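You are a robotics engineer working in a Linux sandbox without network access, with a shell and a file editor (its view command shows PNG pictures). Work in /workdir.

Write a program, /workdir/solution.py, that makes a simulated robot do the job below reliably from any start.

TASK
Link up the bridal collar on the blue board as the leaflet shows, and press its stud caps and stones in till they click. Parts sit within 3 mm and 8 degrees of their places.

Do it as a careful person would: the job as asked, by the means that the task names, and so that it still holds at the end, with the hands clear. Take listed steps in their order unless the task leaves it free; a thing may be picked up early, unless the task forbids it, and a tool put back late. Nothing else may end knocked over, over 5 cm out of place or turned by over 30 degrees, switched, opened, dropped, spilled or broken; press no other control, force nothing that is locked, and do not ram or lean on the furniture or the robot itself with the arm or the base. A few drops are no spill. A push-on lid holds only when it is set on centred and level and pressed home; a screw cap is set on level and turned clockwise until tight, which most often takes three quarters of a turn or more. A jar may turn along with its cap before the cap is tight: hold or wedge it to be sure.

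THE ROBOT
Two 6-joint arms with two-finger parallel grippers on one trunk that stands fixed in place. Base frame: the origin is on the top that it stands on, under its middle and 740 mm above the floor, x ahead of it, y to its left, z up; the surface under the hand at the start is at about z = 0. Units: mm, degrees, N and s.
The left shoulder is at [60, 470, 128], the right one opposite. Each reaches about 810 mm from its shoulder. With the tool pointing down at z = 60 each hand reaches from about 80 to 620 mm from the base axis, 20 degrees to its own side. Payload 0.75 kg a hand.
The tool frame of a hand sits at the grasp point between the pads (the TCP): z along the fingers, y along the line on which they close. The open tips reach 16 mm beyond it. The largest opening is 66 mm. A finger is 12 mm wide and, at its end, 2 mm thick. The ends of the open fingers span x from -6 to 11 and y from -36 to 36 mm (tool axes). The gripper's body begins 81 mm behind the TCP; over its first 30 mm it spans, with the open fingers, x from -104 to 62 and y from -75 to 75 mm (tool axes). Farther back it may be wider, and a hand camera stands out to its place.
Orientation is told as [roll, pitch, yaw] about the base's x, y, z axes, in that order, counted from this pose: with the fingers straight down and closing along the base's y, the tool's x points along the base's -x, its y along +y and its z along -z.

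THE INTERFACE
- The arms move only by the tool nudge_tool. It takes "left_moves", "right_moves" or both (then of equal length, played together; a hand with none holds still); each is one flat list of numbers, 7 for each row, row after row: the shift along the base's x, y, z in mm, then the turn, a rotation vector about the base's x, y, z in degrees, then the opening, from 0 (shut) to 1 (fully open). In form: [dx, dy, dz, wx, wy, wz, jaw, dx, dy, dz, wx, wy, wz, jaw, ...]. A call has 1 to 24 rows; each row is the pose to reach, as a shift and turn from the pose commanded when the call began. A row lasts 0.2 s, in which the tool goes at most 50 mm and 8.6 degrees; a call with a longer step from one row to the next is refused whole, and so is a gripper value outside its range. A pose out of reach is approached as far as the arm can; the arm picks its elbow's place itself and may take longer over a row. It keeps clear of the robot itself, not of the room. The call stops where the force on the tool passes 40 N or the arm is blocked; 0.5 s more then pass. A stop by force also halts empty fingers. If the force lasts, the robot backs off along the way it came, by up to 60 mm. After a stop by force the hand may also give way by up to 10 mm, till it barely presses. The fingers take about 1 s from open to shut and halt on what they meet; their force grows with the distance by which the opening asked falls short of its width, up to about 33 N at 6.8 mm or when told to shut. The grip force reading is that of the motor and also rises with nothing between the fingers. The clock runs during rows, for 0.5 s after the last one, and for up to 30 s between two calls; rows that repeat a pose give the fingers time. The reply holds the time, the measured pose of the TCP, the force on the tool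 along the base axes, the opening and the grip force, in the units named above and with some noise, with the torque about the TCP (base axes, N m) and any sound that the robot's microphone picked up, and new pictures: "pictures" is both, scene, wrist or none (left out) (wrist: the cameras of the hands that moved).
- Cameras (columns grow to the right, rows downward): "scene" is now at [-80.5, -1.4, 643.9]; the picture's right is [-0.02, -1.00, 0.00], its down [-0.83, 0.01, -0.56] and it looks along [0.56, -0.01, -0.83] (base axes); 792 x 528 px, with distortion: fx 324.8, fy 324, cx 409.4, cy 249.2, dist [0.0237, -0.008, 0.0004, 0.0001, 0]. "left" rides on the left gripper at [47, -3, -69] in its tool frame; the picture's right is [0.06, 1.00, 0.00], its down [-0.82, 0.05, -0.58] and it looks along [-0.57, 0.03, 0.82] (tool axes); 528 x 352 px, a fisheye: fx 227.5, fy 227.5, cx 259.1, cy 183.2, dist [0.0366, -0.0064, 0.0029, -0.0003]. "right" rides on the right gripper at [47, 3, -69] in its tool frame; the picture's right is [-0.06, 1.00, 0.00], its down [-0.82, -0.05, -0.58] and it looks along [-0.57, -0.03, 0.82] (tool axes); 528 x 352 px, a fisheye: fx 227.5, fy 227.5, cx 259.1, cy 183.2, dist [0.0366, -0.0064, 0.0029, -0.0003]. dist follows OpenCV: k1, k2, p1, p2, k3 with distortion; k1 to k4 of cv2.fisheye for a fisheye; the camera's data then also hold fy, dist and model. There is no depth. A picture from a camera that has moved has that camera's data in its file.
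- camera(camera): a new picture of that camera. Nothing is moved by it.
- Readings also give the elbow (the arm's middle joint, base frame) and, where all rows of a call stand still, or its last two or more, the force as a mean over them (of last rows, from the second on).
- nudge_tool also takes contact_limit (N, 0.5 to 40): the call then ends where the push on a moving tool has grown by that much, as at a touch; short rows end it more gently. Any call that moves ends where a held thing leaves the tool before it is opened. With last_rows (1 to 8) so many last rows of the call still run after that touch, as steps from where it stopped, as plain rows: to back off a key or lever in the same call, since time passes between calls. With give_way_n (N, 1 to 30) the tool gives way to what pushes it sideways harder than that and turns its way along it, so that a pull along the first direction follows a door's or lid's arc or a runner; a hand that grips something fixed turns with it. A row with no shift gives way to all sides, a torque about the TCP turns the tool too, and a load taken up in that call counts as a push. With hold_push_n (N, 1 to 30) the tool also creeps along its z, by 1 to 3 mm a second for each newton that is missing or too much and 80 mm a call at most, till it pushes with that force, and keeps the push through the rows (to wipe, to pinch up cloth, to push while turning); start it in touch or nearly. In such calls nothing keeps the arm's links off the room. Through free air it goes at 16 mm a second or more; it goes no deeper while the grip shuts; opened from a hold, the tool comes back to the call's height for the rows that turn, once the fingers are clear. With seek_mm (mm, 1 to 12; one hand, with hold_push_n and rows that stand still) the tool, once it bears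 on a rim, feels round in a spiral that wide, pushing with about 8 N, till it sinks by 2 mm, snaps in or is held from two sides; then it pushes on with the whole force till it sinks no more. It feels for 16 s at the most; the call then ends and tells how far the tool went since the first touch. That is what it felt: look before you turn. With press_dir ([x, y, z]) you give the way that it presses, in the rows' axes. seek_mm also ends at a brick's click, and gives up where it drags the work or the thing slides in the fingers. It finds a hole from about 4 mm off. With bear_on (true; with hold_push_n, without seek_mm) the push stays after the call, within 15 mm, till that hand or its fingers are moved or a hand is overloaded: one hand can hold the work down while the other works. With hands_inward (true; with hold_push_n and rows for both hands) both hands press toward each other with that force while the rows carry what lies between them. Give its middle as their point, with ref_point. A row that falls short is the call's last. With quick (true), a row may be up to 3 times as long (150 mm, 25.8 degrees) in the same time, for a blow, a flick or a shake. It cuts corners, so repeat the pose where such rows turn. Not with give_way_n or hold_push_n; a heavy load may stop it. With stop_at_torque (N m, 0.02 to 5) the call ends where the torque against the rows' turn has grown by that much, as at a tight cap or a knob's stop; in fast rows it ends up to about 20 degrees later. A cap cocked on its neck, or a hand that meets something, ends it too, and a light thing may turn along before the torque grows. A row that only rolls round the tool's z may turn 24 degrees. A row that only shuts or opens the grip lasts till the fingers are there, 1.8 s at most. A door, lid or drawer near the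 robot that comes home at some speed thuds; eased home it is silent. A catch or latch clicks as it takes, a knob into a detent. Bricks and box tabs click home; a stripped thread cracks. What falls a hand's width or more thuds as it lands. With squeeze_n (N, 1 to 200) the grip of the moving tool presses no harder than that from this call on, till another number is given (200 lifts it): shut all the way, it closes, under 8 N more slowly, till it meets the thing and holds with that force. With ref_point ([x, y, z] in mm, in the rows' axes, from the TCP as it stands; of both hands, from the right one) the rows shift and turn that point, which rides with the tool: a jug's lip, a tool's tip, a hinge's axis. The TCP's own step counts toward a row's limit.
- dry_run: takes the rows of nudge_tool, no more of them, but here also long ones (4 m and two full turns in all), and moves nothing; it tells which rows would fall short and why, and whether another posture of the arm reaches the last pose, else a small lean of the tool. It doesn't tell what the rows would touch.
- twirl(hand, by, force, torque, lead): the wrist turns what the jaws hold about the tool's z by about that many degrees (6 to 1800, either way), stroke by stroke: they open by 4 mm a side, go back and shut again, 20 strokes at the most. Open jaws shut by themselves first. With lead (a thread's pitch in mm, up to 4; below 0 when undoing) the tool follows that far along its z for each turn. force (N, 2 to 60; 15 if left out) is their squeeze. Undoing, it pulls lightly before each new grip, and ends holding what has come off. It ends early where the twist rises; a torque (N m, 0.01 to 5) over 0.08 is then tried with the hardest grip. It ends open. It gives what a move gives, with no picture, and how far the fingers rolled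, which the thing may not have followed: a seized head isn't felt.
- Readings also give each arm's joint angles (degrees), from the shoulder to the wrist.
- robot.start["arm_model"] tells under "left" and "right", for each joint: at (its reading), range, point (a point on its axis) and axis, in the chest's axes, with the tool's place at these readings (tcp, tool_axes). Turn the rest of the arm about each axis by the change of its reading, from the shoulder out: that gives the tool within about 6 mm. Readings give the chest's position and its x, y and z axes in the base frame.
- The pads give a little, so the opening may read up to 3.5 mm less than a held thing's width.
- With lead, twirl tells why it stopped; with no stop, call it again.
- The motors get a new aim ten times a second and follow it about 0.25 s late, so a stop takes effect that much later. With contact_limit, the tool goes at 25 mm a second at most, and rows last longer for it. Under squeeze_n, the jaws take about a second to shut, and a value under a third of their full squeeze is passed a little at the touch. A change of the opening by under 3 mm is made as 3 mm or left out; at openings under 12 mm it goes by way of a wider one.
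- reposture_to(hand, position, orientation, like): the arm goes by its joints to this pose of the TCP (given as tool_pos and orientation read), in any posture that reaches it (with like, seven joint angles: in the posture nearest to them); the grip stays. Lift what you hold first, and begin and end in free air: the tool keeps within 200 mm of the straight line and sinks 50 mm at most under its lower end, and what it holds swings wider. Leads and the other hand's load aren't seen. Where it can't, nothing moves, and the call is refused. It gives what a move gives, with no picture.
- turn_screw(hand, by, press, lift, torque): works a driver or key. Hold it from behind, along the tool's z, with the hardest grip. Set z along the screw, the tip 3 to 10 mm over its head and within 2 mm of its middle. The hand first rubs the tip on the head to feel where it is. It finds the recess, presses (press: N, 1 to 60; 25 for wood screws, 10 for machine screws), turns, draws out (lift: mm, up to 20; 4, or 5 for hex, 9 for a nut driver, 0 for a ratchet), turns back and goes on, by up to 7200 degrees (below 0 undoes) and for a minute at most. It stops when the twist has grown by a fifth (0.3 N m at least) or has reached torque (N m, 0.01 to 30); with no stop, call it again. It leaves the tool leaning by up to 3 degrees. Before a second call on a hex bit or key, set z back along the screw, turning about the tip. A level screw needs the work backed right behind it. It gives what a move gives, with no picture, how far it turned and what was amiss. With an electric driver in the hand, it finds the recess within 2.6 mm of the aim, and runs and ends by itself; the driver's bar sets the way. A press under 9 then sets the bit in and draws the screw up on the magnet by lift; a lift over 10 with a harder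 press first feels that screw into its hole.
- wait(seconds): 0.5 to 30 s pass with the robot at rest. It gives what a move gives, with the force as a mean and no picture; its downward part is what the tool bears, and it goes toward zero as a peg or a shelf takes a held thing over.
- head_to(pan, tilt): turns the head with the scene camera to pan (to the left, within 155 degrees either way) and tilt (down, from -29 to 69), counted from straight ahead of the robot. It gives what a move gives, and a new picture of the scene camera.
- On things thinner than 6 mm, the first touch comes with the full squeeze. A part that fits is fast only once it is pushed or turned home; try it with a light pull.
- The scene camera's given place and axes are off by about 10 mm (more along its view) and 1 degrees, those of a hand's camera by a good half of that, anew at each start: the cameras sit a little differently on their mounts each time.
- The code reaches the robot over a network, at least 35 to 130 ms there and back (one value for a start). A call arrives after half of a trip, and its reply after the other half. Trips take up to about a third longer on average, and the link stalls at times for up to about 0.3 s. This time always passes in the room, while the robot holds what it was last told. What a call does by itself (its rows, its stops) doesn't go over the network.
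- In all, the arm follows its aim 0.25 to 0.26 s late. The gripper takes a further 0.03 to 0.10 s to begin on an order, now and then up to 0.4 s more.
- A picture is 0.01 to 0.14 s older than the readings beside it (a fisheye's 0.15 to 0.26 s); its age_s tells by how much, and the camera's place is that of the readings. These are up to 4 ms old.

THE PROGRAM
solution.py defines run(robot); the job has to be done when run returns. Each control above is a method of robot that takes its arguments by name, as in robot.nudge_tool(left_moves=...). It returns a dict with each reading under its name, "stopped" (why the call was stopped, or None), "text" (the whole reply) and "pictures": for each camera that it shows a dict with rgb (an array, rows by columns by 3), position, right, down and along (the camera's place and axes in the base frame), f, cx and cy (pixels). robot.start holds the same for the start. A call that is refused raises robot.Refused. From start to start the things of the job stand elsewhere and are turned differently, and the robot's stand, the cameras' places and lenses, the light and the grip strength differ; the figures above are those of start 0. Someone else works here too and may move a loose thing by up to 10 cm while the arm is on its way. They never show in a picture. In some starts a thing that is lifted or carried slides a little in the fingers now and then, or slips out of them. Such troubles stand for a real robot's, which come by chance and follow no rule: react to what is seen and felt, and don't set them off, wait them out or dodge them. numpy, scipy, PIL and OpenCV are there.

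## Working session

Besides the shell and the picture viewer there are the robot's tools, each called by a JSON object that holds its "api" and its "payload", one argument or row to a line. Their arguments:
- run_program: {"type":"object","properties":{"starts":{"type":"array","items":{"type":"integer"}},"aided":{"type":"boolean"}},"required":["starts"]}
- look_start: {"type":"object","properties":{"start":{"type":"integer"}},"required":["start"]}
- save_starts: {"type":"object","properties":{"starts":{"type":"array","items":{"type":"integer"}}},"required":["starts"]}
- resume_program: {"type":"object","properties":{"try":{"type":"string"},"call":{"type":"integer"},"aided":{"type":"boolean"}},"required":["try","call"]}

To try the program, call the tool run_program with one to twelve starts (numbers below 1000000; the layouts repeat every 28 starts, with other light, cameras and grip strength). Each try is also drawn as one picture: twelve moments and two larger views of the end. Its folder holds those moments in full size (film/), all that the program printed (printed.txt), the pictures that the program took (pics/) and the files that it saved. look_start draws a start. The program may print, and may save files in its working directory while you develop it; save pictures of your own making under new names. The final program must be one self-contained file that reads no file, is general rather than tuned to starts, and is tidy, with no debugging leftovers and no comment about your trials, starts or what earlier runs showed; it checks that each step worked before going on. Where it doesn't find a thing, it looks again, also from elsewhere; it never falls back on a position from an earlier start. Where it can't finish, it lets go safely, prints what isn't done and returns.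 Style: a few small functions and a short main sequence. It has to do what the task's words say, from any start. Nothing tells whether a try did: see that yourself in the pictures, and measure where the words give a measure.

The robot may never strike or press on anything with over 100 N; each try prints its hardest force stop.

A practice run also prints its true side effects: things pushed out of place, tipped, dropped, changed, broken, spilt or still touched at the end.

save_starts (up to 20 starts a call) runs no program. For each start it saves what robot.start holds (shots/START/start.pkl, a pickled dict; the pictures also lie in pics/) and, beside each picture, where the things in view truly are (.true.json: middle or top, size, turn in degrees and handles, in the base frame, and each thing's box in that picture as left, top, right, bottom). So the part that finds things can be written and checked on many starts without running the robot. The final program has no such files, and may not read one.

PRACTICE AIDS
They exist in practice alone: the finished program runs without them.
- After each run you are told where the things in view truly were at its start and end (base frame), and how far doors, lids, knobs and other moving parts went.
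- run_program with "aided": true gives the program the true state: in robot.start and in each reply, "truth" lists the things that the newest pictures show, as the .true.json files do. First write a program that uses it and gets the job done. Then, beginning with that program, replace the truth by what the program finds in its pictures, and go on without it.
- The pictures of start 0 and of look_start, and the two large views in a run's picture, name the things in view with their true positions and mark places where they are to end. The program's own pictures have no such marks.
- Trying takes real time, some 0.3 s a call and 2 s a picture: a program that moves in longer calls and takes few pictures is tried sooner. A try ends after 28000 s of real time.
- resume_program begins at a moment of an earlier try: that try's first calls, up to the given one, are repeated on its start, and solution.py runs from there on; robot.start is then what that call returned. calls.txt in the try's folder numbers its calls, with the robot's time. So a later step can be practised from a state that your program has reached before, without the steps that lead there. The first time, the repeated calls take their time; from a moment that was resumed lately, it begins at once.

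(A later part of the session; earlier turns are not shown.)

{"api": "run_program", "payload": {
  "starts": [80,81,82,83,84,85,86,87,88,89,90,95]
}}

```text
start 80: the program ran to its end; ended at 847 s after 530 calls; force stops 0; side effects: none; picture: runs/036_start80/film.png
truly, at the start (base frame, mm): long pendant plate middle [139.0, 54.0, 6.0], turned -45.0 degrees; left end plate middle [461.0, 114.0, 5.0], turned -109.0 degrees; right end plate middle [346.0, 88.0, 5.0], turned -79.0 degrees; link plate middle [106.0, 179.0, 4.0], turned 87.0 degrees; link plate middle [214.0, 183.0, 4.0], turned -66.0 degrees; stud cap middle [398.0, -116.0, 6.0], turned -117.0 degrees; stud cap middle [184.0, -379.0, 6.0], turned 124.0 degrees; stud cap middle [302.0, -488.0, 6.0], turned 138.0 degrees; stud cap middle [190.0, -471.0, 6.0], turned -100.0 degrees; red cabochon middle [406.0, -238.0, 8.0], turned -54.0 degrees; white cabochon middle [399.0, -179.0, 7.0], turned -29.0 degrees; white cabochon middle [258.0, -570.0, 7.0], turned 4.0 degrees; green cabochon middle [283.0, -437.0, 8.0], turned 143.0 degrees; green cabochon middle [51.0, -251.0, 8.0], turned -121.0 degrees; blue cabochon middle [306.0, -343.0, 8.0], turned 62.0 degrees; blue cabochon middle [112.0, -164.0, 8.0], turned 7.0 degrees
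truly, at the end (base frame, mm): long pendant plate middle [196.0, -131.0, 22.0], turned -91.0 degrees; left end plate middle [291.0, -34.0, 21.0], turned -153.0 degrees; right end plate middle [291.0, -226.0, 21.0], turned -23.0 degrees; link plate middle [230.0, -187.0, 20.0], turned -59.0 degrees; link plate middle [231.0, -76.0, 20.0], turned -122.0 degrees; stud cap middle [227.0, -158.0, 27.0], turned 152.0 degrees; stud cap middle [227.0, -105.0, 26.0], turned 137.0 degrees; stud cap middle [256.0, -60.0, 26.0], turned -150.0 degrees; stud cap middle [254.0, -203.0, 26.0], turned -47.0 degrees; red cabochon middle [221.0, -131.0, 26.0], turned 171.0 degrees; white cabochon middle [194.0, -131.0, 25.0], turned 150.0 degrees; white cabochon middle [171.0, -130.0, 25.0], turned 48.0 degrees; green cabochon middle [235.0, -79.0, 26.0], turned -158.0 degrees; green cabochon middle [234.0, -185.0, 26.0], turned -104.0 degrees; blue cabochon middle [275.0, -220.0, 26.0], turned 145.0 degrees; blue cabochon middle [276.0, -41.0, 26.0], turned -86.0 degrees
The collar is done.
cpu 40.8

start 81: the program ran to its end; ended at 822 s after 533 calls; force stops 0; side effects: none; picture: runs/036_start81/film.png
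truly, at the start (base frame, mm): long pendant plate middle [177.0, 211.0, 6.0], turned -79.0 degrees; left end plate middle [450.0, 348.0, 5.0], turned -70.0 degrees; right end plate middle [331.0, 251.0, 5.0], turned -95.0 degrees; link plate middle [10.0, 188.0, 4.0], turned -65.0 degrees; link plate middle [225.0, 342.0, 4.0], turned -82.0 degrees; stud cap middle [163.0, -257.0, 6.0], turned -9.0 degrees; stud cap middle [305.0, -314.0, 6.0], turned -55.0 degrees; stud cap middle [139.0, -163.0, 6.0], turned 16.0 degrees; stud cap middle [93.0, -247.0, 6.0], turned 101.0 degrees; red cabochon middle [374.0, -243.0, 8.0], turned 92.0 degrees; white cabochon middle [180.0, -200.0, 7.0], turned -22.0 degrees; white cabochon middle [209.0, -391.0, 7.0], turned 178.0 degrees; green cabochon middle [279.0, -213.0, 8.0], turned -93.0 degrees; green cabochon middle [98.0, 55.0, 8.0], turned -89.0 degrees; blue cabochon middle [393.0, -111.0, 8.0], turned 63.0 degrees; blue cabochon middle [372.0, -308.0, 8.0], turned 48.0 degrees
truly, at the end (base frame, mm): long pendant plate middle [197.0, 20.0, 22.0], turned -90.0 degrees; left end plate middle [291.0, 117.0, 21.0], turned -153.0 degrees; right end plate middle [291.0, -76.0, 21.0], turned -23.0 degrees; link plate middle [230.0, -36.0, 20.0], turned -61.0 degrees; link plate middle [231.0, 75.0, 20.0], turned -122.0 degrees; stud cap middle [254.0, -53.0, 26.0], turned -3.0 degrees; stud cap middle [256.0, 91.0, 27.0], turned -28.0 degrees; stud cap middle [228.0, 46.0, 26.0], turned 17.0 degrees; stud cap middle [228.0, -7.0, 26.0], turned 116.0 degrees; red cabochon middle [222.0, 20.0, 26.0], turned 46.0 degrees; white cabochon middle [172.0, 20.0, 25.0], turned -80.0 degrees; white cabochon middle [195.0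, 20.0, 25.0], turned 164.0 degrees; green cabochon middle [236.0, 72.0, 26.0], turned -79.0 degrees; green cabochon middle [234.0, -34.0, 26.0], turned 1.0 degrees; blue cabochon middle [276.0, -70.0, 26.0], turned 86.0 degrees; blue cabochon middle [276.0, 110.0, 26.0], turned 46.0 degrees
[128] REPLY t=207.5 ['stopped in row 18 (left hand): the held thing left the tool; the commanded pose is now the measured one']
[128] TROUBLE the left arm was stopped: stopped in row 18 (left hand): the held thing left the tool; the commanded pose is now the measured one
[184] REPLY t=293.8 ['stopped in row 10 (left hand): the held thing left the tool; the commanded pose is now the measured one']
[184] TROUBLE the left arm was stopped: stopped in row 10 (left hand): the held thing left the tool; the commanded pose is now the measured one
The collar is done.
cpu 39.6

start 82: the program ran to its end; ended at 741 s after 458 calls; force stops 0; side effects: none; picture: runs/036_start82/film.png
truly, at the start (base frame, mm): long pendant plate middle [50.0, -118.0, 6.0], turned 8.0 degrees; left end plate middle [435.0, 5.0, 5.0], turned -103.0 degrees; right end plate middle [306.0, 44.0, 5.0], turned 160.0 degrees; link plate middle [187.0, 93.0, 4.0], turned -94.0 degrees; link plate middle [335.0, 166.0, 4.0], turned -165.0 degrees; stud cap middle [141.0, -170.0, 6.0], turned -43.0 degrees; stud cap middle [129.0, -216.0, 6.0], turned -20.0 degrees; stud cap middle [381.0, -348.0, 6.0], turned -62.0 degrees; stud cap middle [424.0, -388.0, 6.0], turned 92.0 degrees; red cabochon middle [370.0, -525.0, 8.0], turned 32.0 degrees; white cabochon middle [354.0, -28.0, 7.0], turned -25.0 degrees; white cabochon middle [451.0, -247.0, 7.0], turned 99.0 degrees; green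 cabochon middle [431.0, -344.0, 8.0], turned 72.0 degrees; green cabochon middle [115.0, -352.0, 8.0], turned 66.0 degrees; blue cabochon middle [265.0, -556.0, 8.0], turned -132.0 degrees; blue cabochon middle [455.0, -467.0, 8.0], turned 161.0 degrees
truly, at the end (base frame, mm): long pendant plate middle [247.0, -181.0, 22.0], turned -90.0 degrees; left end plate middle [341.0, -84.0, 21.0], turned -155.0 degrees; right end plate middle [341.0, -278.0, 21.0], turned -27.0 degrees; link plate middle [282.0, -236.0, 20.0], turned -59.0 degrees; link plate middle [280.0, -125.0, 20.0], turned -121.0 degrees; stud cap middle [278.0, -207.0, 26.0], turned -28.0 degrees; stud cap middle [278.0, -154.0, 26.0], turned -20.0 degrees; stud cap middle [306.0, -252.0, 26.0], turned -29.0 degrees; stud cap middle [305.0, -109.0, 26.0], turned 58.0 degrees; red cabochon middle [272.0, -180.0, 26.0], turned 93.0 degrees; white cabochon middle [245.0, -181.0, 25.0], turned -100.0 degrees; white cabochon middle [222.0, -181.0, 25.0], turned -80.0 degrees; green cabochon middle [284.0, -128.0, 26.0], turned 40.0 degrees; green cabochon middle [286.0, -234.0, 26.0], turned 111.0 degrees; blue cabochon middle [327.0, -270.0, 26.0], turned -131.0 degrees; blue cabochon middle [326.0, -90.0, 26.0], turned -54.0 degrees
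[81] TROUBLE the right end plate is no longer there
[126] REPLY t=232.3 ['the right tool went since the first touch: [-0.5, -2.8, -2.9]']
[142] REPLY t=256.5 ['stopped in row 4 (right hand): the held thing left the tool; the commanded pose is now the measured one']
[142] TROUBLE the right arm was stopped: stopped in row 4 (right hand): the held thing left the tool; the commanded pose is now the measured one
[381] REPLY t=623.2 ['the right tool went since the first touch: [0.0, -0.8, -3.5]']
The collar is done.
cpu 36.0

start 83: the program ran to its end; ended at 849 s after 554 calls; force stops 0; side effects: none; picture: runs/036_start83/film.png
truly, at the start (base frame, mm): long pendant plate middle [136.0, -12.0, 6.0], turned -158.0 degrees; left end plate middle [446.0, 84.0, 5.0], turned -87.0 degrees; right end plate middle [269.0, 10.0, 5.0], turned -70.0 degrees; link plate middle [267.0, 151.0, 4.0], turned -72.0 degrees; link plate middle [356.0, 90.0, 4.0], turned 89.0 degrees; stud cap middle [120.0, -291.0, 6.0], turned -49.0 degrees; stud cap middle [207.0, -432.0, 6.0], turned -75.0 degrees; stud cap middle [431.0, -630.0, 6.0], turned 45.0 degrees; stud cap middle [253.0, -358.0, 6.0], turned -6.0 degrees; red cabochon middle [157.0, -370.0, 8.0], turned 161.0 degrees; white cabochon middle [457.0, -496.0, 7.0], turned -69.0 degrees; white cabochon middle [526.0, -475.0, 7.0], turned 107.0 degrees; green cabochon middle [361.0, -453.0, 8.0], turned -83.0 degrees; green cabochon middle [291.0, -390.0, 8.0], turned -172.0 degrees; blue cabochon middle [97.0, -599.0, 8.0], turned 67.0 degrees; blue cabochon middle [411.0, -504.0, 8.0], turned -116.0 degrees
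truly, at the end (base frame, mm): long pendant plate middle [248.0, -180.0, 22.0], turned -89.0 degrees; left end plate middle [341.0, -83.0, 21.0], turned -154.0 degrees; right end plate middle [342.0, -276.0, 21.0], turned -25.0 degrees; link plate middle [282.0, -235.0, 20.0], turned -59.0 degrees; link plate middle [282.0, -124.0, 20.0], turned -122.0 degrees; stud cap middle [306.0, -252.0, 26.0], turned -88.0 degrees; stud cap middle [278.0, -153.0, 26.0], turned -15.0 degrees; stud cap middle [306.0, -109.0, 26.0], turned 118.0 degrees; stud cap middle [279.0, -206.0, 26.0], turned 56.0 degrees; red cabochon middle [273.0, -180.0, 26.0], turned 72.0 degrees; white cabochon middle [246.0, -180.0, 25.0], turned -37.0 degrees; white cabochon middle [223.0, -181.0, 25.0], turned -147.0 degrees; green cabochon middle [286.0, -127.0, 26.0], turned -23.0 degrees; green cabochon middle [286.0, -233.0, 26.0], turned -80.0 degrees; blue cabochon middle [326.0, -90.0, 26.0], turned -164.0 degrees; blue cabochon middle [327.0, -270.0, 26.0], turned -126.0 degrees
[69] REPLY t=130.3 ['the right tool went since the first touch: [-2.6, -2.1, -4.9]', 'stopped in row 2 (right hand): it sank and bears again, or is held from two sides; the commanded pose is now the measured one']
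[95] TROUBLE the right end plate is not in the fingers
[96] REPLY t=169.2 ["right hand out of reach, approached as far as the arm can: row 1 (row 1: the arm can't take that pose from this posture; short by 0.0 mm and 3.0 degrees)"]
[214] REPLY t=359.3 ['the right tool went since the first touch: [-2.0, 1.9, -5.3]', 'stopped in row 2 (right hand): it sank and bears again, or is held from two sides; the commanded pose is now the measured one']
[426] REPLY t=668.2 ['the right tool went since the first touch: [-0.2, -0.5, -4.1]', 'heard: snap', 'stopped in row 2 (right hand): it sank and bears again, or is held from two sides; the commanded pose is now the measured one']
The collar is done.
cpu 40.6

start 84: the program ran to its end; ended at 794 s after 517 calls; force stops 0; side effects: none; picture: runs/036_start84/film.png
truly, at the start (base frame, mm): long pendant plate middle [220.0, 161.0, 6.0], turned -8.0 degrees; left end plate middle [481.0, 202.0, 5.0], turned 61.0 degrees; right end plate middle [356.0, 208.0, 5.0], turned 154.0 degrees; link plate middle [93.0, 319.0, 4.0], turned -83.0 degrees; link plate middle [241.0, 264.0, 4.0], turned 164.0 degrees; stud cap middle [221.0, -292.0, 6.0], turned 108.0 degrees; stud cap middle [291.0, -280.0, 6.0], turned -92.0 degrees; stud cap middle [344.0, -232.0, 6.0], turned -148.0 degrees; stud cap middle [71.0, -118.0, 6.0], turned -78.0 degrees; red cabochon middle [186.0, -356.0, 8.0], turned 99.0 degrees; white cabochon middle [133.0, -304.0, 7.0], turned 113.0 degrees; white cabochon middle [281.0, -170.0, 7.0], turned -87.0 degrees; green cabochon middle [186.0, -197.0, 8.0], turned -143.0 degrees; green cabochon middle [314.0, -352.0, 8.0], turned 77.0 degrees; blue cabochon middle [325.0, -196.0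, 8.0], turned -92.0 degrees; blue cabochon middle [292.0, 133.0, 8.0], turned -110.0 degrees
truly, at the end (base frame, mm): long pendant plate middle [197.0, -30.0, 22.0], turned -89.0 degrees; left end plate middle [291.0, 67.0, 21.0], turned -154.0 degrees; right end plate middle [291.0, -128.0, 21.0], turned -29.0 degrees; link plate middle [232.0, -86.0, 20.0], turned -57.0 degrees; link plate middle [231.0, 25.0, 20.0], turned -122.0 degrees; stud cap middle [229.0, -56.0, 26.0], turned 154.0 degrees; stud cap middle [257.0, -101.0, 26.0], turned -75.0 degrees; stud cap middle [256.0, 41.0, 26.0], turned -167.0 degrees; stud cap middle [228.0, -3.0, 26.0], turned -62.0 degrees; red cabochon middle [222.0, -30.0, 26.0], turned -170.0 degrees; white cabochon middle [172.0, -31.0, 25.0], turned 54.0 degrees; white cabochon middle [195.0, -30.0, 25.0], turned 19.0 degrees; green cabochon middle [236.0, -83.0, 26.0], turned -95.0 degrees; green cabochon middle [235.0, 23.0, 26.0], turned 120.0 degrees; blue cabochon middle [276.0, 60.0, 26.0], turned -97.0 degrees; blue cabochon middle [276.0, -120.0, 26.0], turned -78.0 degrees
[300] REPLY t=468.8 ['the right tool went since the first touch: [0.1, -1.6, -4.6]', 'heard: snap', 'stopped in row 2 (right hand): it sank and bears again, or is held from two sides; the commanded pose is now the measured one']
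[359] REPLY t=559.1 ['the right tool went since the first touch: [-0.2, 1.3, -4.8]', 'heard: snap', 'stopped in row 2 (right hand): it sank and bears again, or is held from two sides; the commanded pose is now the measured one']
[404] REPLY t=636.0 ['the right tool went since the first touch: [-1.4, -2.7, -3.3]', 'stopped in row 2 (right hand): it sank and bears again, or is held from two sides; the commanded pose is now the measured one']
The collar is done.
cpu 39.9

start 85: the program ran to its end; ended at 907 s after 568 calls; force stops 0; side effects: none; picture: runs/036_start85/film.png
truly, at the start (base frame, mm): long pendant plate middle [220.0, 197.0, 6.0], turned -148.0 degrees; left end plate middle [428.0, 313.0, 5.0], turned 163.0 degrees; right end plate middle [344.0, 181.0, 5.0], turned -86.0 degrees; link plate middle [116.0, 322.0, 4.0], turned 134.0 degrees; link plate middle [295.0, 315.0, 4.0], turned 77.0 degrees; stud cap middle [396.0, 43.0, 6.0], turned 116.0 degrees; stud cap middle [294.0, -386.0, 6.0], turned 29.0 degrees; stud cap middle [204.0, -455.0, 6.0], turned -76.0 degrees; stud cap middle [285.0, -262.0, 6.0], turned 41.0 degrees; red cabochon middle [190.0, -292.0, 8.0], turned 132.0 degrees; white cabochon middle [392.0, -131.0, 7.0], turned 101.0 degrees; white cabochon middle [392.0, -233.0, 7.0], turned 54.0 degrees; green cabochon middle [404.0, -300.0, 8.0], turned 71.0 degrees; green cabochon middle [256.0, -211.0, 8.0], turned 42.0 degrees; blue cabochon middle [263.0, -327.0, 8.0], turned -10.0 degrees; blue cabochon middle [331.0, -216.0, 8.0], turned 89.0 degrees
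truly, at the end (base frame, mm): long pendant plate middle [196.0, -30.0, 22.0], turned -89.0 degrees; left end plate middle [291.0, 66.0, 21.0], turned -157.0 degrees; right end plate middle [291.0, -126.0, 21.0], turned -24.0 degrees; link plate middle [230.0, -85.0, 20.0], turned -60.0 degrees; link plate middle [229.0, 27.0, 20.0], turned -121.0 degrees; stud cap middle [228.0, -55.0, 26.0], turned 27.0 degrees; stud cap middle [226.0, -3.0, 27.0], turned 76.0 degrees; stud cap middle [254.0, 43.0, 26.0], turned -22.0 degrees; stud cap middle [254.0, -102.0, 26.0], turned 64.0 degrees; red cabochon middle [221.0, -29.0, 26.0], turned -151.0 degrees; white cabochon middle [171.0, -30.0, 25.0], turned 16.0 degrees; white cabochon middle [194.0, -30.0, 25.0], turned -36.0 degrees; green cabochon middle [233.0, 24.0, 26.0], turned -170.0 degrees; green cabochon middle [234.0, -83.0, 26.0], turned 106.0 degrees; blue cabochon middle [275.0, 60.0, 26.0], turned -17.0 degrees; blue cabochon middle [276.0, -120.0, 26.0], turned 141.0 degrees
[345] REPLY t=554.9 ['the right tool went since the first touch: [0.2, -0.8, -3.8]', 'stopped in row 2 (right hand): it sank and bears again, or is held from two sides; the commanded pose is now the measured one']
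[376] REPLY t=616.4 ['the right tool went since the first touch: [-2.3, -4.2, -3.9]', 'stopped in row 2 (right hand): it sank and bears again, or is held from two sides; the commanded pose is now the measured one']
[523] REPLY t=838.7 ['the right tool went since the first touch: [-2.2, -3.2, -0.4]']
The collar is done.
cpu 36.2

start 86: the program ran to its end; ended at 857 s after 528 calls; force stops 0; side effects: none; picture: runs/036_start86/film.png
truly, at the start (base frame, mm): long pendant plate middle [47.0, 126.0, 6.0], turned 161.0 degrees; left end plate middle [495.0, 305.0, 5.0], turned -98.0 degrees; right end plate middle [367.0, 168.0, 5.0], turned -3.0 degrees; link plate middle [91.0, 319.0, 4.0], turned -125.0 degrees; link plate middle [219.0, 250.0, 4.0], turned -70.0 degrees; stud cap middle [230.0, -201.0, 6.0], turned -25.0 degrees; stud cap middle [301.0, -404.0, 6.0], turned 103.0 degrees; stud cap middle [411.0, -144.0, 6.0], turned 149.0 degrees; stud cap middle [293.0, -268.0, 6.0], turned -24.0 degrees; red cabochon middle [171.0, -295.0, 8.0], turned -93.0 degrees; white cabochon middle [194.0, -223.0, 7.0], turned -93.0 degrees; white cabochon middle [402.0, -376.0, 7.0], turned 2.0 degrees; green cabochon middle [30.0, -181.0, 8.0], turned 150.0 degrees; green cabochon middle [248.0, -312.0, 8.0], turned -2.0 degrees; blue cabochon middle [365.0, -317.0, 8.0], turned 152.0 degrees; blue cabochon middle [87.0, -107.0, 8.0], turned 178.0 degrees
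truly, at the end (base frame, mm): long pendant plate middle [197.0, -30.0, 22.0], turned -89.0 degrees; left end plate middle [291.0, 66.0, 21.0], turned -155.0 degrees; right end plate middle [291.0, -126.0, 21.0], turned -27.0 degrees; link plate middle [231.0, -85.0, 20.0], turned -58.0 degrees; link plate middle [229.0, 26.0, 20.0], turned -122.0 degrees; stud cap middle [228.0, -56.0, 26.0], turned 6.0 degrees; stud cap middle [255.0, 42.0, 26.0], turned -84.0 degrees; stud cap middle [256.0, -100.0, 26.0], turned 46.0 degrees; stud cap middle [227.0, -3.0, 26.0], turned 8.0 degrees; red cabochon middle [222.0, -29.0, 26.0], turned -106.0 degrees; white cabochon middle [172.0, -30.0, 25.0], turned -139.0 degrees; white cabochon middle [195.0, -30.0, 25.0], turned -14.0 degrees; green cabochon middle [236.0, -82.0, 26.0], turned 166.0 degrees; green cabochon middle [234.0, 24.0, 26.0], turned 27.0 degrees; blue cabochon middle [275.0, 60.0, 26.0], turned 130.0 degrees; blue cabochon middle [276.0, -119.0, 26.0], turned -133.0 degrees
[138] TROUBLE the link plate is no longer there
[322] REPLY t=536.2 ['the right tool went since the first touch: [-0.6, -1.0, -1.4]']
[373] REPLY t=618.2 ['the right tool went since the first touch: [0.7, -3.6, -5.7]', 'heard: snap', 'stopped in row 2 (right hand): it sank and bears again, or is held from two sides; the commanded pose is now the measured one']
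[403] REPLY t=674.6 ['the right tool went since the first touch: [-0.7, -0.9, -5.2]', 'heard: snap', 'stopped in row 2 (right hand): it sank and bears again, or is held from two sides; the commanded pose is now the measured one']
[486] REPLY t=795.9 ['the right tool went since the first touch: [-0.1, -1.4, -5.2]', 'heard: snap', 'stopped in row 2 (right hand): it sank and bears again, or is held from two sides; the commanded pose is now the measured one']
The collar is done.
cpu 38.0

start 87: the program ran to its end; ended at 740 s after 480 calls; force stops 0; side effects: none; picture: runs/036_start87/film.png
truly, at the start (base frame, mm): long pendant plate middle [235.0, 167.0, 6.0], turned -165.0 degrees; left end plate middle [248.0, 283.0, 5.0], turned 9.0 degrees; right end plate middle [352.0, 177.0, 5.0], turned -86.0 degrees; link plate middle [-1.0, 135.0, 4.0], turned 163.0 degrees; link plate middle [94.0, 131.0, 4.0], turned -94.0 degrees; stud cap middle [408.0, -196.0, 6.0], turned -68.0 degrees; stud cap middle [122.0, -181.0, 6.0], turned -10.0 degrees; stud cap middle [288.0, -232.0, 6.0], turned 123.0 degrees; stud cap middle [405.0, -112.0, 6.0], turned -166.0 degrees; red cabochon middle [270.0, -421.0, 8.0], turned 126.0 degrees; white cabochon middle [164.0, -230.0, 7.0], turned -154.0 degrees; white cabochon middle [361.0, -226.0, 7.0], turned -146.0 degrees; green cabochon middle [196.0, -337.0, 8.0], turned -92.0 degrees; green cabochon middle [81.0, -222.0, 8.0], turned 115.0 degrees; blue cabochon middle [254.0, -229.0, 8.0], turned 101.0 degrees; blue cabochon middle [210.0, -228.0, 8.0], turned 124.0 degrees
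truly, at the end (base frame, mm): long pendant plate middle [197.0, -30.0, 22.0], turned -89.0 degrees; left end plate middle [291.0, 66.0, 21.0], turned -152.0 degrees; right end plate middle [291.0, -126.0, 21.0], turned -26.0 degrees; link plate middle [231.0, -85.0, 20.0], turned -59.0 degrees; link plate middle [231.0, 25.0, 20.0], turned -124.0 degrees; stud cap middle [255.0, -101.0, 26.0], turned -153.0 degrees; stud cap middle [227.0, -4.0, 26.0], turned -8.0 degrees; stud cap middle [228.0, -56.0, 26.0], turned -175.0 degrees; stud cap middle [257.0, 40.0, 26.0], turned 177.0 degrees; red cabochon middle [222.0, -30.0, 26.0], turned 156.0 degrees; white cabochon middle [172.0, -31.0, 25.0], turned 161.0 degrees; white cabochon middle [195.0, -30.0, 25.0], turned 142.0 degrees; green cabochon middle [235.0, 22.0, 26.0], turned -66.0 degrees; green cabochon middle [235.0, -83.0, 26.0], turned 130.0 degrees; blue cabochon middle [276.0, 59.0, 26.0], turned 114.0 degrees; blue cabochon middle [276.0, -120.0, 26.0], turned 173.0 degrees
[388] REPLY t=612.1 ['the right tool went since the first touch: [0.0, -0.4, -4.2]']
The collar is done.
cpu 36.4

start 88: the program ran to its end; ended at 881 s after 583 calls; force stops 0; side effects: none; picture: runs/036_start88/film.png
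truly, at the start (base frame, mm): long pendant plate middle [188.0, 192.0, 6.0], turned 58.0 degrees; left end plate middle [316.0, 179.0, 5.0], turned -93.0 degrees; right end plate middle [438.0, 284.0, 5.0], turned 57.0 degrees; link plate middle [67.0, 194.0, 4.0], turned 157.0 degrees; link plate middle [208.0, 290.0, 4.0], turned 179.0 degrees; stud cap middle [204.0, -327.0, 6.0], turned 25.0 degrees; stud cap middle [115.0, -153.0, 6.0], turned -84.0 degrees; stud cap middle [181.0, -224.0, 6.0], turned 13.0 degrees; stud cap middle [383.0, -165.0, 6.0], turned 5.0 degrees; red cabochon middle [71.0, -144.0, 8.0], turned -140.0 degrees; white cabochon middle [271.0, -350.0, 7.0], turned 7.0 degrees; white cabochon middle [117.0, -196.0, 7.0], turned -64.0 degrees; green cabochon middle [344.0, -339.0, 8.0], turned -37.0 degrees; green cabochon middle [391.0, -248.0, 8.0], turned 30.0 degrees; blue cabochon middle [344.0, -235.0, 8.0], turned 80.0 degrees; blue cabochon middle [295.0, -271.0, 8.0], turned -150.0 degrees
truly, at the end (base frame, mm): long pendant plate middle [197.0, -31.0, 22.0], turned -91.0 degrees; left end plate middle [291.0, 66.0, 21.0], turned -153.0 degrees; right end plate middle [291.0, -127.0, 21.0], turned -26.0 degrees; link plate middle [231.0, -86.0, 20.0], turned -58.0 degrees; link plate middle [231.0, 24.0, 20.0], turned -122.0 degrees; stud cap middle [255.0, -102.0, 26.0], turned 45.0 degrees; stud cap middle [228.0, -4.0, 26.0], turned -23.0 degrees; stud cap middle [227.0, -57.0, 27.0], turned 44.0 degrees; stud cap middle [256.0, 40.0, 26.0], turned -98.0 degrees; red cabochon middle [222.0, -31.0, 26.0], turned 116.0 degrees; white cabochon middle [195.0, -31.0, 25.0], turned -24.0 degrees; white cabochon middle [172.0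, -30.0, 25.0], turned -120.0 degrees; green cabochon middle [235.0, 22.0, 26.0], turned 8.0 degrees; green cabochon middle [235.0, -83.0, 26.0], turned -43.0 degrees; blue cabochon middle [276.0, 59.0, 26.0], turned 131.0 degrees; blue cabochon middle [276.0, -120.0, 26.0], turned -85.0 degrees
[185] TROUBLE the link plate is no longer there
[319] REPLY t=484.0 ['the right tool went since the first touch: [-0.2, -0.3, -1.2]', 'heard: snap', 'stopped in row 2 (right hand): it sank and bears again, or is held from two sides; the commanded pose is now the measured one']
[386] REPLY t=583.7 ['the right tool went since the first touch: [-1.4, -0.5, 0.1]']
[453] REPLY t=679.7 ['the right tool went since the first touch: [0.3, 0.1, -1.3]', 'heard: snap', 'stopped in row 2 (right hand): it sank and bears again, or is held from two sides; the commanded pose is now the measured one']
[501] REPLY t=756.2 ['the left tool went since the first touch: [-2.3, 2.7, -2.5]', 'stopped in row 2 (left hand): it sank and bears again, or is held from two sides; the commanded pose is now the measured one']
[565] REPLY t=857.6 ['the right tool went since the first touch: [-0.8, -1.8, -0.8]']
The collar is done.
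cpu 37.4

start 89: the program ran to its end; ended at 888 s after 582 calls; force stops 0; side effects: none; picture: runs/036_start89/film.png
truly, at the start (base frame, mm): long pendant plate middle [14.0, 121.0, 6.0], turned 155.0 degrees; left end plate middle [444.0, 329.0, 5.0], turned 6.0 degrees; right end plate middle [244.0, 232.0, 5.0], turned -112.0 degrees; link plate middle [71.0, 264.0, 4.0], turned 36.0 degrees; link plate middle [290.0, 343.0, 4.0], turned 101.0 degrees; stud cap middle [345.0, -164.0, 6.0], turned -101.0 degrees; stud cap middle [336.0, -328.0, 6.0], turned 26.0 degrees; stud cap middle [98.0, -270.0, 6.0], turned 13.0 degrees; stud cap middle [90.0, -64.0, 6.0], turned -141.0 degrees; red cabochon middle [388.0, -130.0, 8.0], turned 62.0 degrees; white cabochon middle [60.0, -222.0, 7.0], turned 66.0 degrees; white cabochon middle [86.0, 3.0, 7.0], turned 36.0 degrees; green cabochon middle [165.0, -238.0, 8.0], turned 30.0 degrees; green cabochon middle [170.0, -185.0, 8.0], turned 168.0 degrees; blue cabochon middle [272.0, -287.0, 8.0], turned 103.0 degrees; blue cabochon middle [212.0, -185.0, 8.0], turned -120.0 degrees
truly, at the end (base frame, mm): long pendant plate middle [197.0, 20.0, 22.0], turned -89.0 degrees; left end plate middle [291.0, 116.0, 21.0], turned -157.0 degrees; right end plate middle [291.0, -77.0, 21.0], turned -27.0 degrees; link plate middle [231.0, -36.0, 20.0], turned -58.0 degrees; link plate middle [229.0, 77.0, 20.0], turned -120.0 degrees; stud cap middle [256.0, -51.0, 26.0], turned -129.0 degrees; stud cap middle [254.0, 93.0, 26.0], turned 44.0 degrees; stud cap middle [228.0, -6.0, 26.0], turned 29.0 degrees; stud cap middle [227.0, 47.0, 26.0], turned 157.0 degrees; red cabochon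 middle [222.0, 20.0, 26.0], turned -161.0 degrees; white cabochon middle [195.0, 20.0, 25.0], turned -8.0 degrees; white cabochon middle [172.0, 19.0, 25.0], turned 36.0 degrees; green cabochon middle [235.0, -33.0, 26.0], turned 76.0 degrees; green cabochon middle [233.0, 74.0, 26.0], turned 119.0 degrees; blue cabochon middle [276.0, -70.0, 26.0], turned 164.0 degrees; blue cabochon middle [275.0, 110.0, 26.0], turned -173.0 degrees
[65] REPLY t=119.1 ['the left tool went since the first touch: [1.3, 1.2, -4.0]', 'stopped in row 2 (left hand): it sank and bears again, or is held from two sides; the commanded pose is now the measured one']
[164] TROUBLE the right link does not lie flat on its mark
[418] REPLY t=659.6 ['the right tool went since the first touch: [-1.4, 0.3, -3.2]', 'stopped in row 2 (right hand): it sank and bears again, or is held from two sides; the commanded pose is now the measured one']
The collar is done.
cpu 42.2

start 90: the program ran to its end; ended at 762 s after 504 calls; force stops 0; side effects: none; picture: runs/036_start90/film.png
truly, at the start (base frame, mm): long pendant plate middle [165.0, 144.0, 6.0], turned -95.0 degrees; left end plate middle [507.0, 298.0, 5.0], turned -144.0 degrees; right end plate middle [364.0, 178.0, 5.0], turned -94.0 degrees; link plate middle [222.0, 307.0, 4.0], turned 42.0 degrees; link plate middle [345.0, 293.0, 4.0], turned 61.0 degrees; stud cap middle [116.0, -58.0, 6.0], turned 124.0 degrees; stud cap middle [236.0, -228.0, 6.0], turned -170.0 degrees; stud cap middle [143.0, -306.0, 6.0], turned -44.0 degrees; stud cap middle [354.0, -273.0, 6.0], turned -41.0 degrees; red cabochon middle [553.0, -317.0, 8.0], turned -145.0 degrees; white cabochon middle [96.0, -13.0, 7.0], turned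 -147.0 degrees; white cabochon middle [186.0, -215.0, 7.0], turned -66.0 degrees; green cabochon middle [356.0, -452.0, 8.0], turned 148.0 degrees; green cabochon middle [199.0, -270.0, 8.0], turned -90.0 degrees; blue cabochon middle [296.0, -281.0, 8.0], turned 28.0 degrees; blue cabochon middle [130.0, -119.0, 8.0], turned 175.0 degrees
truly, at the end (base frame, mm): long pendant plate middle [247.0, -30.0, 22.0], turned -90.0 degrees; left end plate middle [341.0, 66.0, 21.0], turned -155.0 degrees; right end plate middle [341.0, -128.0, 21.0], turned -27.0 degrees; link plate middle [281.0, -87.0, 20.0], turned -58.0 degrees; link plate middle [280.0, 25.0, 20.0], turned -122.0 degrees; stud cap middle [277.0, -57.0, 26.0], turned 138.0 degrees; stud cap middle [306.0, -102.0, 26.0], turned -166.0 degrees; stud cap middle [277.0, -4.0, 26.0], turned -28.0 degrees; stud cap middle [305.0, 41.0, 26.0], turned -2.0 degrees; red cabochon middle [272.0, -31.0, 26.0], turned -103.0 degrees; white cabochon middle [222.0, -30.0, 25.0], turned -130.0 degrees; white cabochon middle [245.0, -30.0, 25.0], turned -128.0 degrees; green cabochon middle [284.0, 22.0, 26.0], turned -140.0 degrees; green cabochon middle [285.0, -84.0, 26.0], turned -27.0 degrees; blue cabochon middle [325.0, 60.0, 26.0], turned 25.0 degrees; blue cabochon middle [326.0, -121.0, 26.0], turned -167.0 degrees
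[309] REPLY t=471.7 ['the right tool went since the first touch: [0.5, -1.2, -5.0]']
[357] REPLY t=554.9 ['the right tool went since the first touch: [0.1, -1.1, -2.2]', 'stopped in row 2 (right hand): it sank and bears again, or is held from two sides; the commanded pose is now the measured one']
[390] REPLY t=606.9 ['the right tool went since the first touch: [-0.3, -0.6, -3.9]', 'heard: snap', 'stopped in row 2 (right hand): it sank and bears again, or is held from two sides; the commanded pose is now the measured one']
The collar is done.
cpu 40.7

start 95: the program ran to its end; ended at 837 s after 536 calls; force stops 0; side effects: none; picture: runs/036_start95/film.png
truly, at the start (base frame, mm): long pendant plate middle [244.0, 137.0, 6.0], turned -71.0 degrees; left end plate middle [491.0, 269.0, 5.0], turned -63.0 degrees; right end plate middle [365.0, 165.0, 5.0], turned -62.0 degrees; link plate middle [179.0, 325.0, 4.0], turned -179.0 degrees; link plate middle [243.0, 253.0, 4.0], turned 3.0 degrees; stud cap middle [424.0, -337.0, 6.0], turned 1.0 degrees; stud cap middle [592.0, -364.0, 6.0], turned 108.0 degrees; stud cap middle [264.0, -319.0, 6.0], turned -80.0 degrees; stud cap middle [351.0, -279.0, 6.0], turned 29.0 degrees; red cabochon middle [401.0, -266.0, 8.0], turned -15.0 degrees; white cabochon middle [302.0, -288.0, 7.0], turned -119.0 degrees; white cabochon middle [447.0, -394.0, 7.0], turned 38.0 degrees; green cabochon middle [515.0, -334.0, 8.0], turned -64.0 degrees; green cabochon middle [153.0, 70.0, 8.0], turned 115.0 degrees; blue cabochon middle [120.0, -342.0, 8.0], turned -163.0 degrees; blue cabochon middle [404.0, -396.0, 8.0], turned 154.0 degrees
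truly, at the end (base frame, mm): long pendant plate middle [246.0, -81.0, 22.0], turned -91.0 degrees; left end plate middle [341.0, 16.0, 21.0], turned -153.0 degrees; right end plate middle [341.0, -176.0, 21.0], turned -25.0 degrees; link plate middle [281.0, -26.0, 20.0], turned -122.0 degrees; link plate middle [280.0, -136.0, 20.0], turned -58.0 degrees; stud cap middle [305.0, -152.0, 26.0], turned 157.0 degrees; stud cap middle [306.0, -10.0, 26.0], turned -104.0 degrees; stud cap middle [277.0, -55.0, 26.0], turned -50.0 degrees; stud cap middle [277.0, -107.0, 26.0], turned 103.0 degrees; red cabochon middle [271.0, -81.0, 26.0], turned -61.0 degrees; white cabochon middle [244.0, -81.0, 25.0], turned -149.0 degrees; white cabochon middle [221.0, -80.0, 25.0], turned 53.0 degrees; green cabochon middle [285.0, -29.0, 26.0], turned -110.0 degrees; green cabochon middle [285.0, -133.0, 26.0], turned 148.0 degrees; blue cabochon middle [326.0, -170.0, 26.0], turned -127.0 degrees; blue cabochon middle [326.0, 9.0, 26.0], turned -150.0 degrees
[93] TROUBLE the right end plate is no longer there
[352] REPLY t=551.6 ['the right tool went since the first touch: [-1.6, -1.1, -4.6]']
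[522] REPLY t=811.2 ['the right tool went since the first touch: [-2.0, -3.6, -2.7]', 'stopped in row 2 (right hand): it sank and bears again, or is held from two sides; the commanded pose is now the measured one']
The collar is done.
cpu 44.2
```

```bash
cd /workdir; cat subs.py; awk 'length>120 {print FILENAME": "FNR": "length": "$0}' src/[a-g]_*.py; cat src/x_fault.py; cat t_plan.py | head -40
```

```text
def sub(path, *pairs):
    s=open(path).read()
    for a,b in pairs:
        assert s.count(a)==1,(path,a,s.count(a))
        s=s.replace(a,b)
    open(path,'w').write(s)
src/b_parts.py: 22: 126:     return np.concatenate([np.c_[radius * np.cos(angles), radius * np.sin(angles), 0 * angles + z] for z in heights]) + middle
src/b_parts.py: 83: 121:         self.top = np.where(abs(self.rim[:, 0]) > 17.5, 4.4 if eyes else 2.0, 2.0) + 0.5 * (self.rim[:, 0] * wire > 17.5)
src/b_parts.py: 86: 122:         self.hulls = [np.r_[np.insert(self.rim[flank], 2, 0, 1), np.insert(self.rim[flank], 2, 4, 1)] for flank in flanks]
src/b_parts.py: 130: 121: FELT_EDGE = Drawing("blue", *along_sides(np.array([(1, 1, 0), (-1, 1, 0), (-1, -1, 0), (1, -1, 0)]) * np.r_[FELT, 0], 6))
src/c_sight.py: 22: 122:         return np.stack([self.lens["f"] * scale * x + self.lens["cx"], self.lens["fy"] * scale * y + self.lens["cy"]], -1)
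src/c_sight.py: 90: 123:     """The pose near start (spread: its doubt, in its own axes) that lays a shape on the edges in a view, and its share."""
src/e_bench.py: 5: 121: SIGHTING_POSES = ((60, 0, 170, 12, 0, 0), (150, 0, 130, 30, 0, 0), (40, 50, 110, 5, -18, 30), (40, -50, 110, 5, 18, -30),
src/e_bench.py: 26: 122:         self.first_view = self.last_spot = None  # the head's first view in this step; where its part has left the fingers
src/e_bench.py: 67: 128:         note("loose", part.name, [(round(s, 2), *T[:3, 3].round().tolist()) for s, T in sorted(found, key=lambda hit: -hit[0])])
src/e_bench.py: 99: 121:             if (abs(rim[:, :2]) < FELT - room).all() and min(plate.distance(carry(S, rim)) for plate, S in taken) > room:
src/f_fetch.py: 41: 137:              for S in (spins(flat(*grip, yaw_of(T)), 180) if toppled(T) else spins(T @ flat(*part.grip, arm.bearing(grip) - yaw_of(T))))]
src/g_job.py: 88: 126:                key=lambda S: strain(arm, S, opening, obstacles) + 20 * (clearance(S, opening, obstacles) < 1.2) + 2 * S[2, 3])

# ---- fault injection (development only)
_land, _done, _rng, _B = land, [], [], []
P_ROUND = dict(none=1, hover=0, rim=0, over=0)
P_PLATE = dict(none=.1, hover=.3, rim=.2, over=.4)
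_ls = list_steps
list_steps = lambda bench: _ls(bench)[:8]
_Bench = Bench


def Bench(robot):
    _B.append(_Bench(robot))
    return _B[-1]


def land(arm, place, rim):
    bench = _B[0]
    if not _rng:
        _rng.append(np.random.default_rng(int(abs(place[1, 3]) * 100)))
    rng = _rng[0]
    first = not any(np.linalg.norm(place[:2, 3] - k) < 6 and p is arm.part for p, k in _done)
    _done.append((arm.part, place[:2, 3]))
    P = P_PLATE if isinstance(arm.part, Plate) else P_ROUND
    kind = rng.choice(list(P), p=list(P.values())) if first else 'none'
    if kind == 'none':
        return _land(arm, place, rim)
    note("INJECT", arm.part.name, kind)
    a = rng.uniform(0, 6.28)
    if kind == 'hover':
        arm.go(raised(place, rng.uniform(15, 28)) @ inv(arm.held), 3)
    elif kind == 'rim':
        S = place @ flat(*rng.uniform(2.5, 5) * np.array([np.cos(a), np.sin(a)]))
        arm.go(raised(S, rim + 5) @ inv(arm.held), 2)
        lower(arm, raised(S, rim - 1))
        return
    else:
        while True:
            mark = bench.board @ list(PLACES.values())[rng.integers(5)][1]
            p = carry(mark, (rng.uniform(-25, 25), rng.uniform(-40, 15), 0))
            G = flat(*p[:2], place[2, 3] + rng.uniform(25, 50), yaw_of(place)) @ inv(arm.held)
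            if arm.stretch(G) < FULL_STRETCH:
                break
        arm.travel(G @ pose(turn=(0, rng.uniform(-8, 8), 0)), 10)
    arm.set_opening(50)
    raise Trouble("injected")
# kinematic dry run of the whole job on saved starts
exec(open('dev.py').read())
def note(*a): pass
for f in 'e_bench f_fetch g_job'.split(): exec(open(f'src/{f}.py').read())
N={'long pendant plate':PENDANT,'left end plate':LEFT_END,'right end plate':RIGHT_END,'link plate':LINK,'stud cap':CAP,'red cabochon':RED,'white cabochon':WHITE,'green cabochon':GREEN,'blue cabochon':BLUE}
OFF={PENDANT:(0.5,32.5),LINK:(-.5,13),RIGHT_END:(-16,8),LEFT_END:(16,8)}
def fake(i):
    class R: start=pickle.load(open(f'shots/{i}/start.pkl','rb')); Refused=KeyError
    b=Bench(R); c=geo.load(f'shots/{i}/pics/000_scene.png'); T=geo.campose(c)
    v=View(c,T); v=View(c,T,grey_of(v,-330)); B,sh=spot_board(v); b.board=flat(*B[:2,3],FELT_HEIGHT,yaw_of(B)); v.T=b.board@inv(B)@v.T; b.leaflets=spot_leaflets(v,b.board)
    tr=json.load(open(f'shots/{i}/pics/000_scene.true.json'))['things']
    th=[(N[t['name']],flat(*t['centre'][:2],0,t['yaw'])@flat(*OFF.get(N[t['name']],(0,0)))) for t in tr if t['name'] in N]
    if i==27 and len(th)<16: th.append((BLUE,flat(97,-599,0)))
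    return b,th
ST={}
def follow(s,path,free=True):
    b=ST['b']; tall=np.r_[b.leaflets,ring((0,0,0),35,range(0,330,15))]
    for q in path:
        H=s.hand(q); c=clearance(H,s.opening,near(tall,H)); r=np.linalg.norm((H[:3,3]-s.shoulder)[:2])
        if c<ST['min'][0]: ST['min']=(round(c),ST['step'],s.side,H[:3,3].round())
        ST['q']=np.maximum(ST['q'],abs(q)); ST['n']+=1
    s.q=s.aim=path[-1]
Arm.follow=follow; Arm.bear=lambda s,T,f:(follow(s,[s.joints(T)]),setattr(s,'clicks',s.clicks+1))
Arm.seek=lambda s,w:None
def so(s,o): s.opening=min(o,66); s.width=s.opening
Arm.set_opening=so; Arm.look=lambda s,masked=True:ST['v']; Arm.holds=lambda s:s.part is not None and s.opening==0
class V:
    def without(s,*a): return s
ST['v']=V(); measure=lambda v,p,T:T; check_hold=lambda *a,**k:True; Bench.refresh=lambda *a:0; Bench.blanked=lambda s,v:v; Bench.board_in=lambda s,v:s.board
def find(bench,part,places):
    T=bench.last_spot
    if T is None:
        bench.make_way(); k=[j for j,(p,_) in enumerate(ST['th']) if p is part][0]; T=ST['th'].pop(k)[1]
    cl=np.concatenate([np.zeros((0,3))]+[np.insert(carry(S,np.insert(p.rim,2,0,1))[:,:2],2,12,1) for p,S in ST['th'] if apart(S,T)<120])
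    c,held,arm,g=plan(bench,bench.arms,part,T,places); look_from(bench,arm,backed(T@inv(held),60))
    c,held,arm,g=plan(bench,[arm],part,T,places,cl)
    ST['relay']+=g is not places
    if c>16 or tilt_of(held)>21: print('    ',part.name,T[:3,3].round(),arm.side,round(c,1),'lean',round(tilt_of(held)),'direct' if g is places else 'relay')
    return arm,T,cl
if __name__=='__main__':
```

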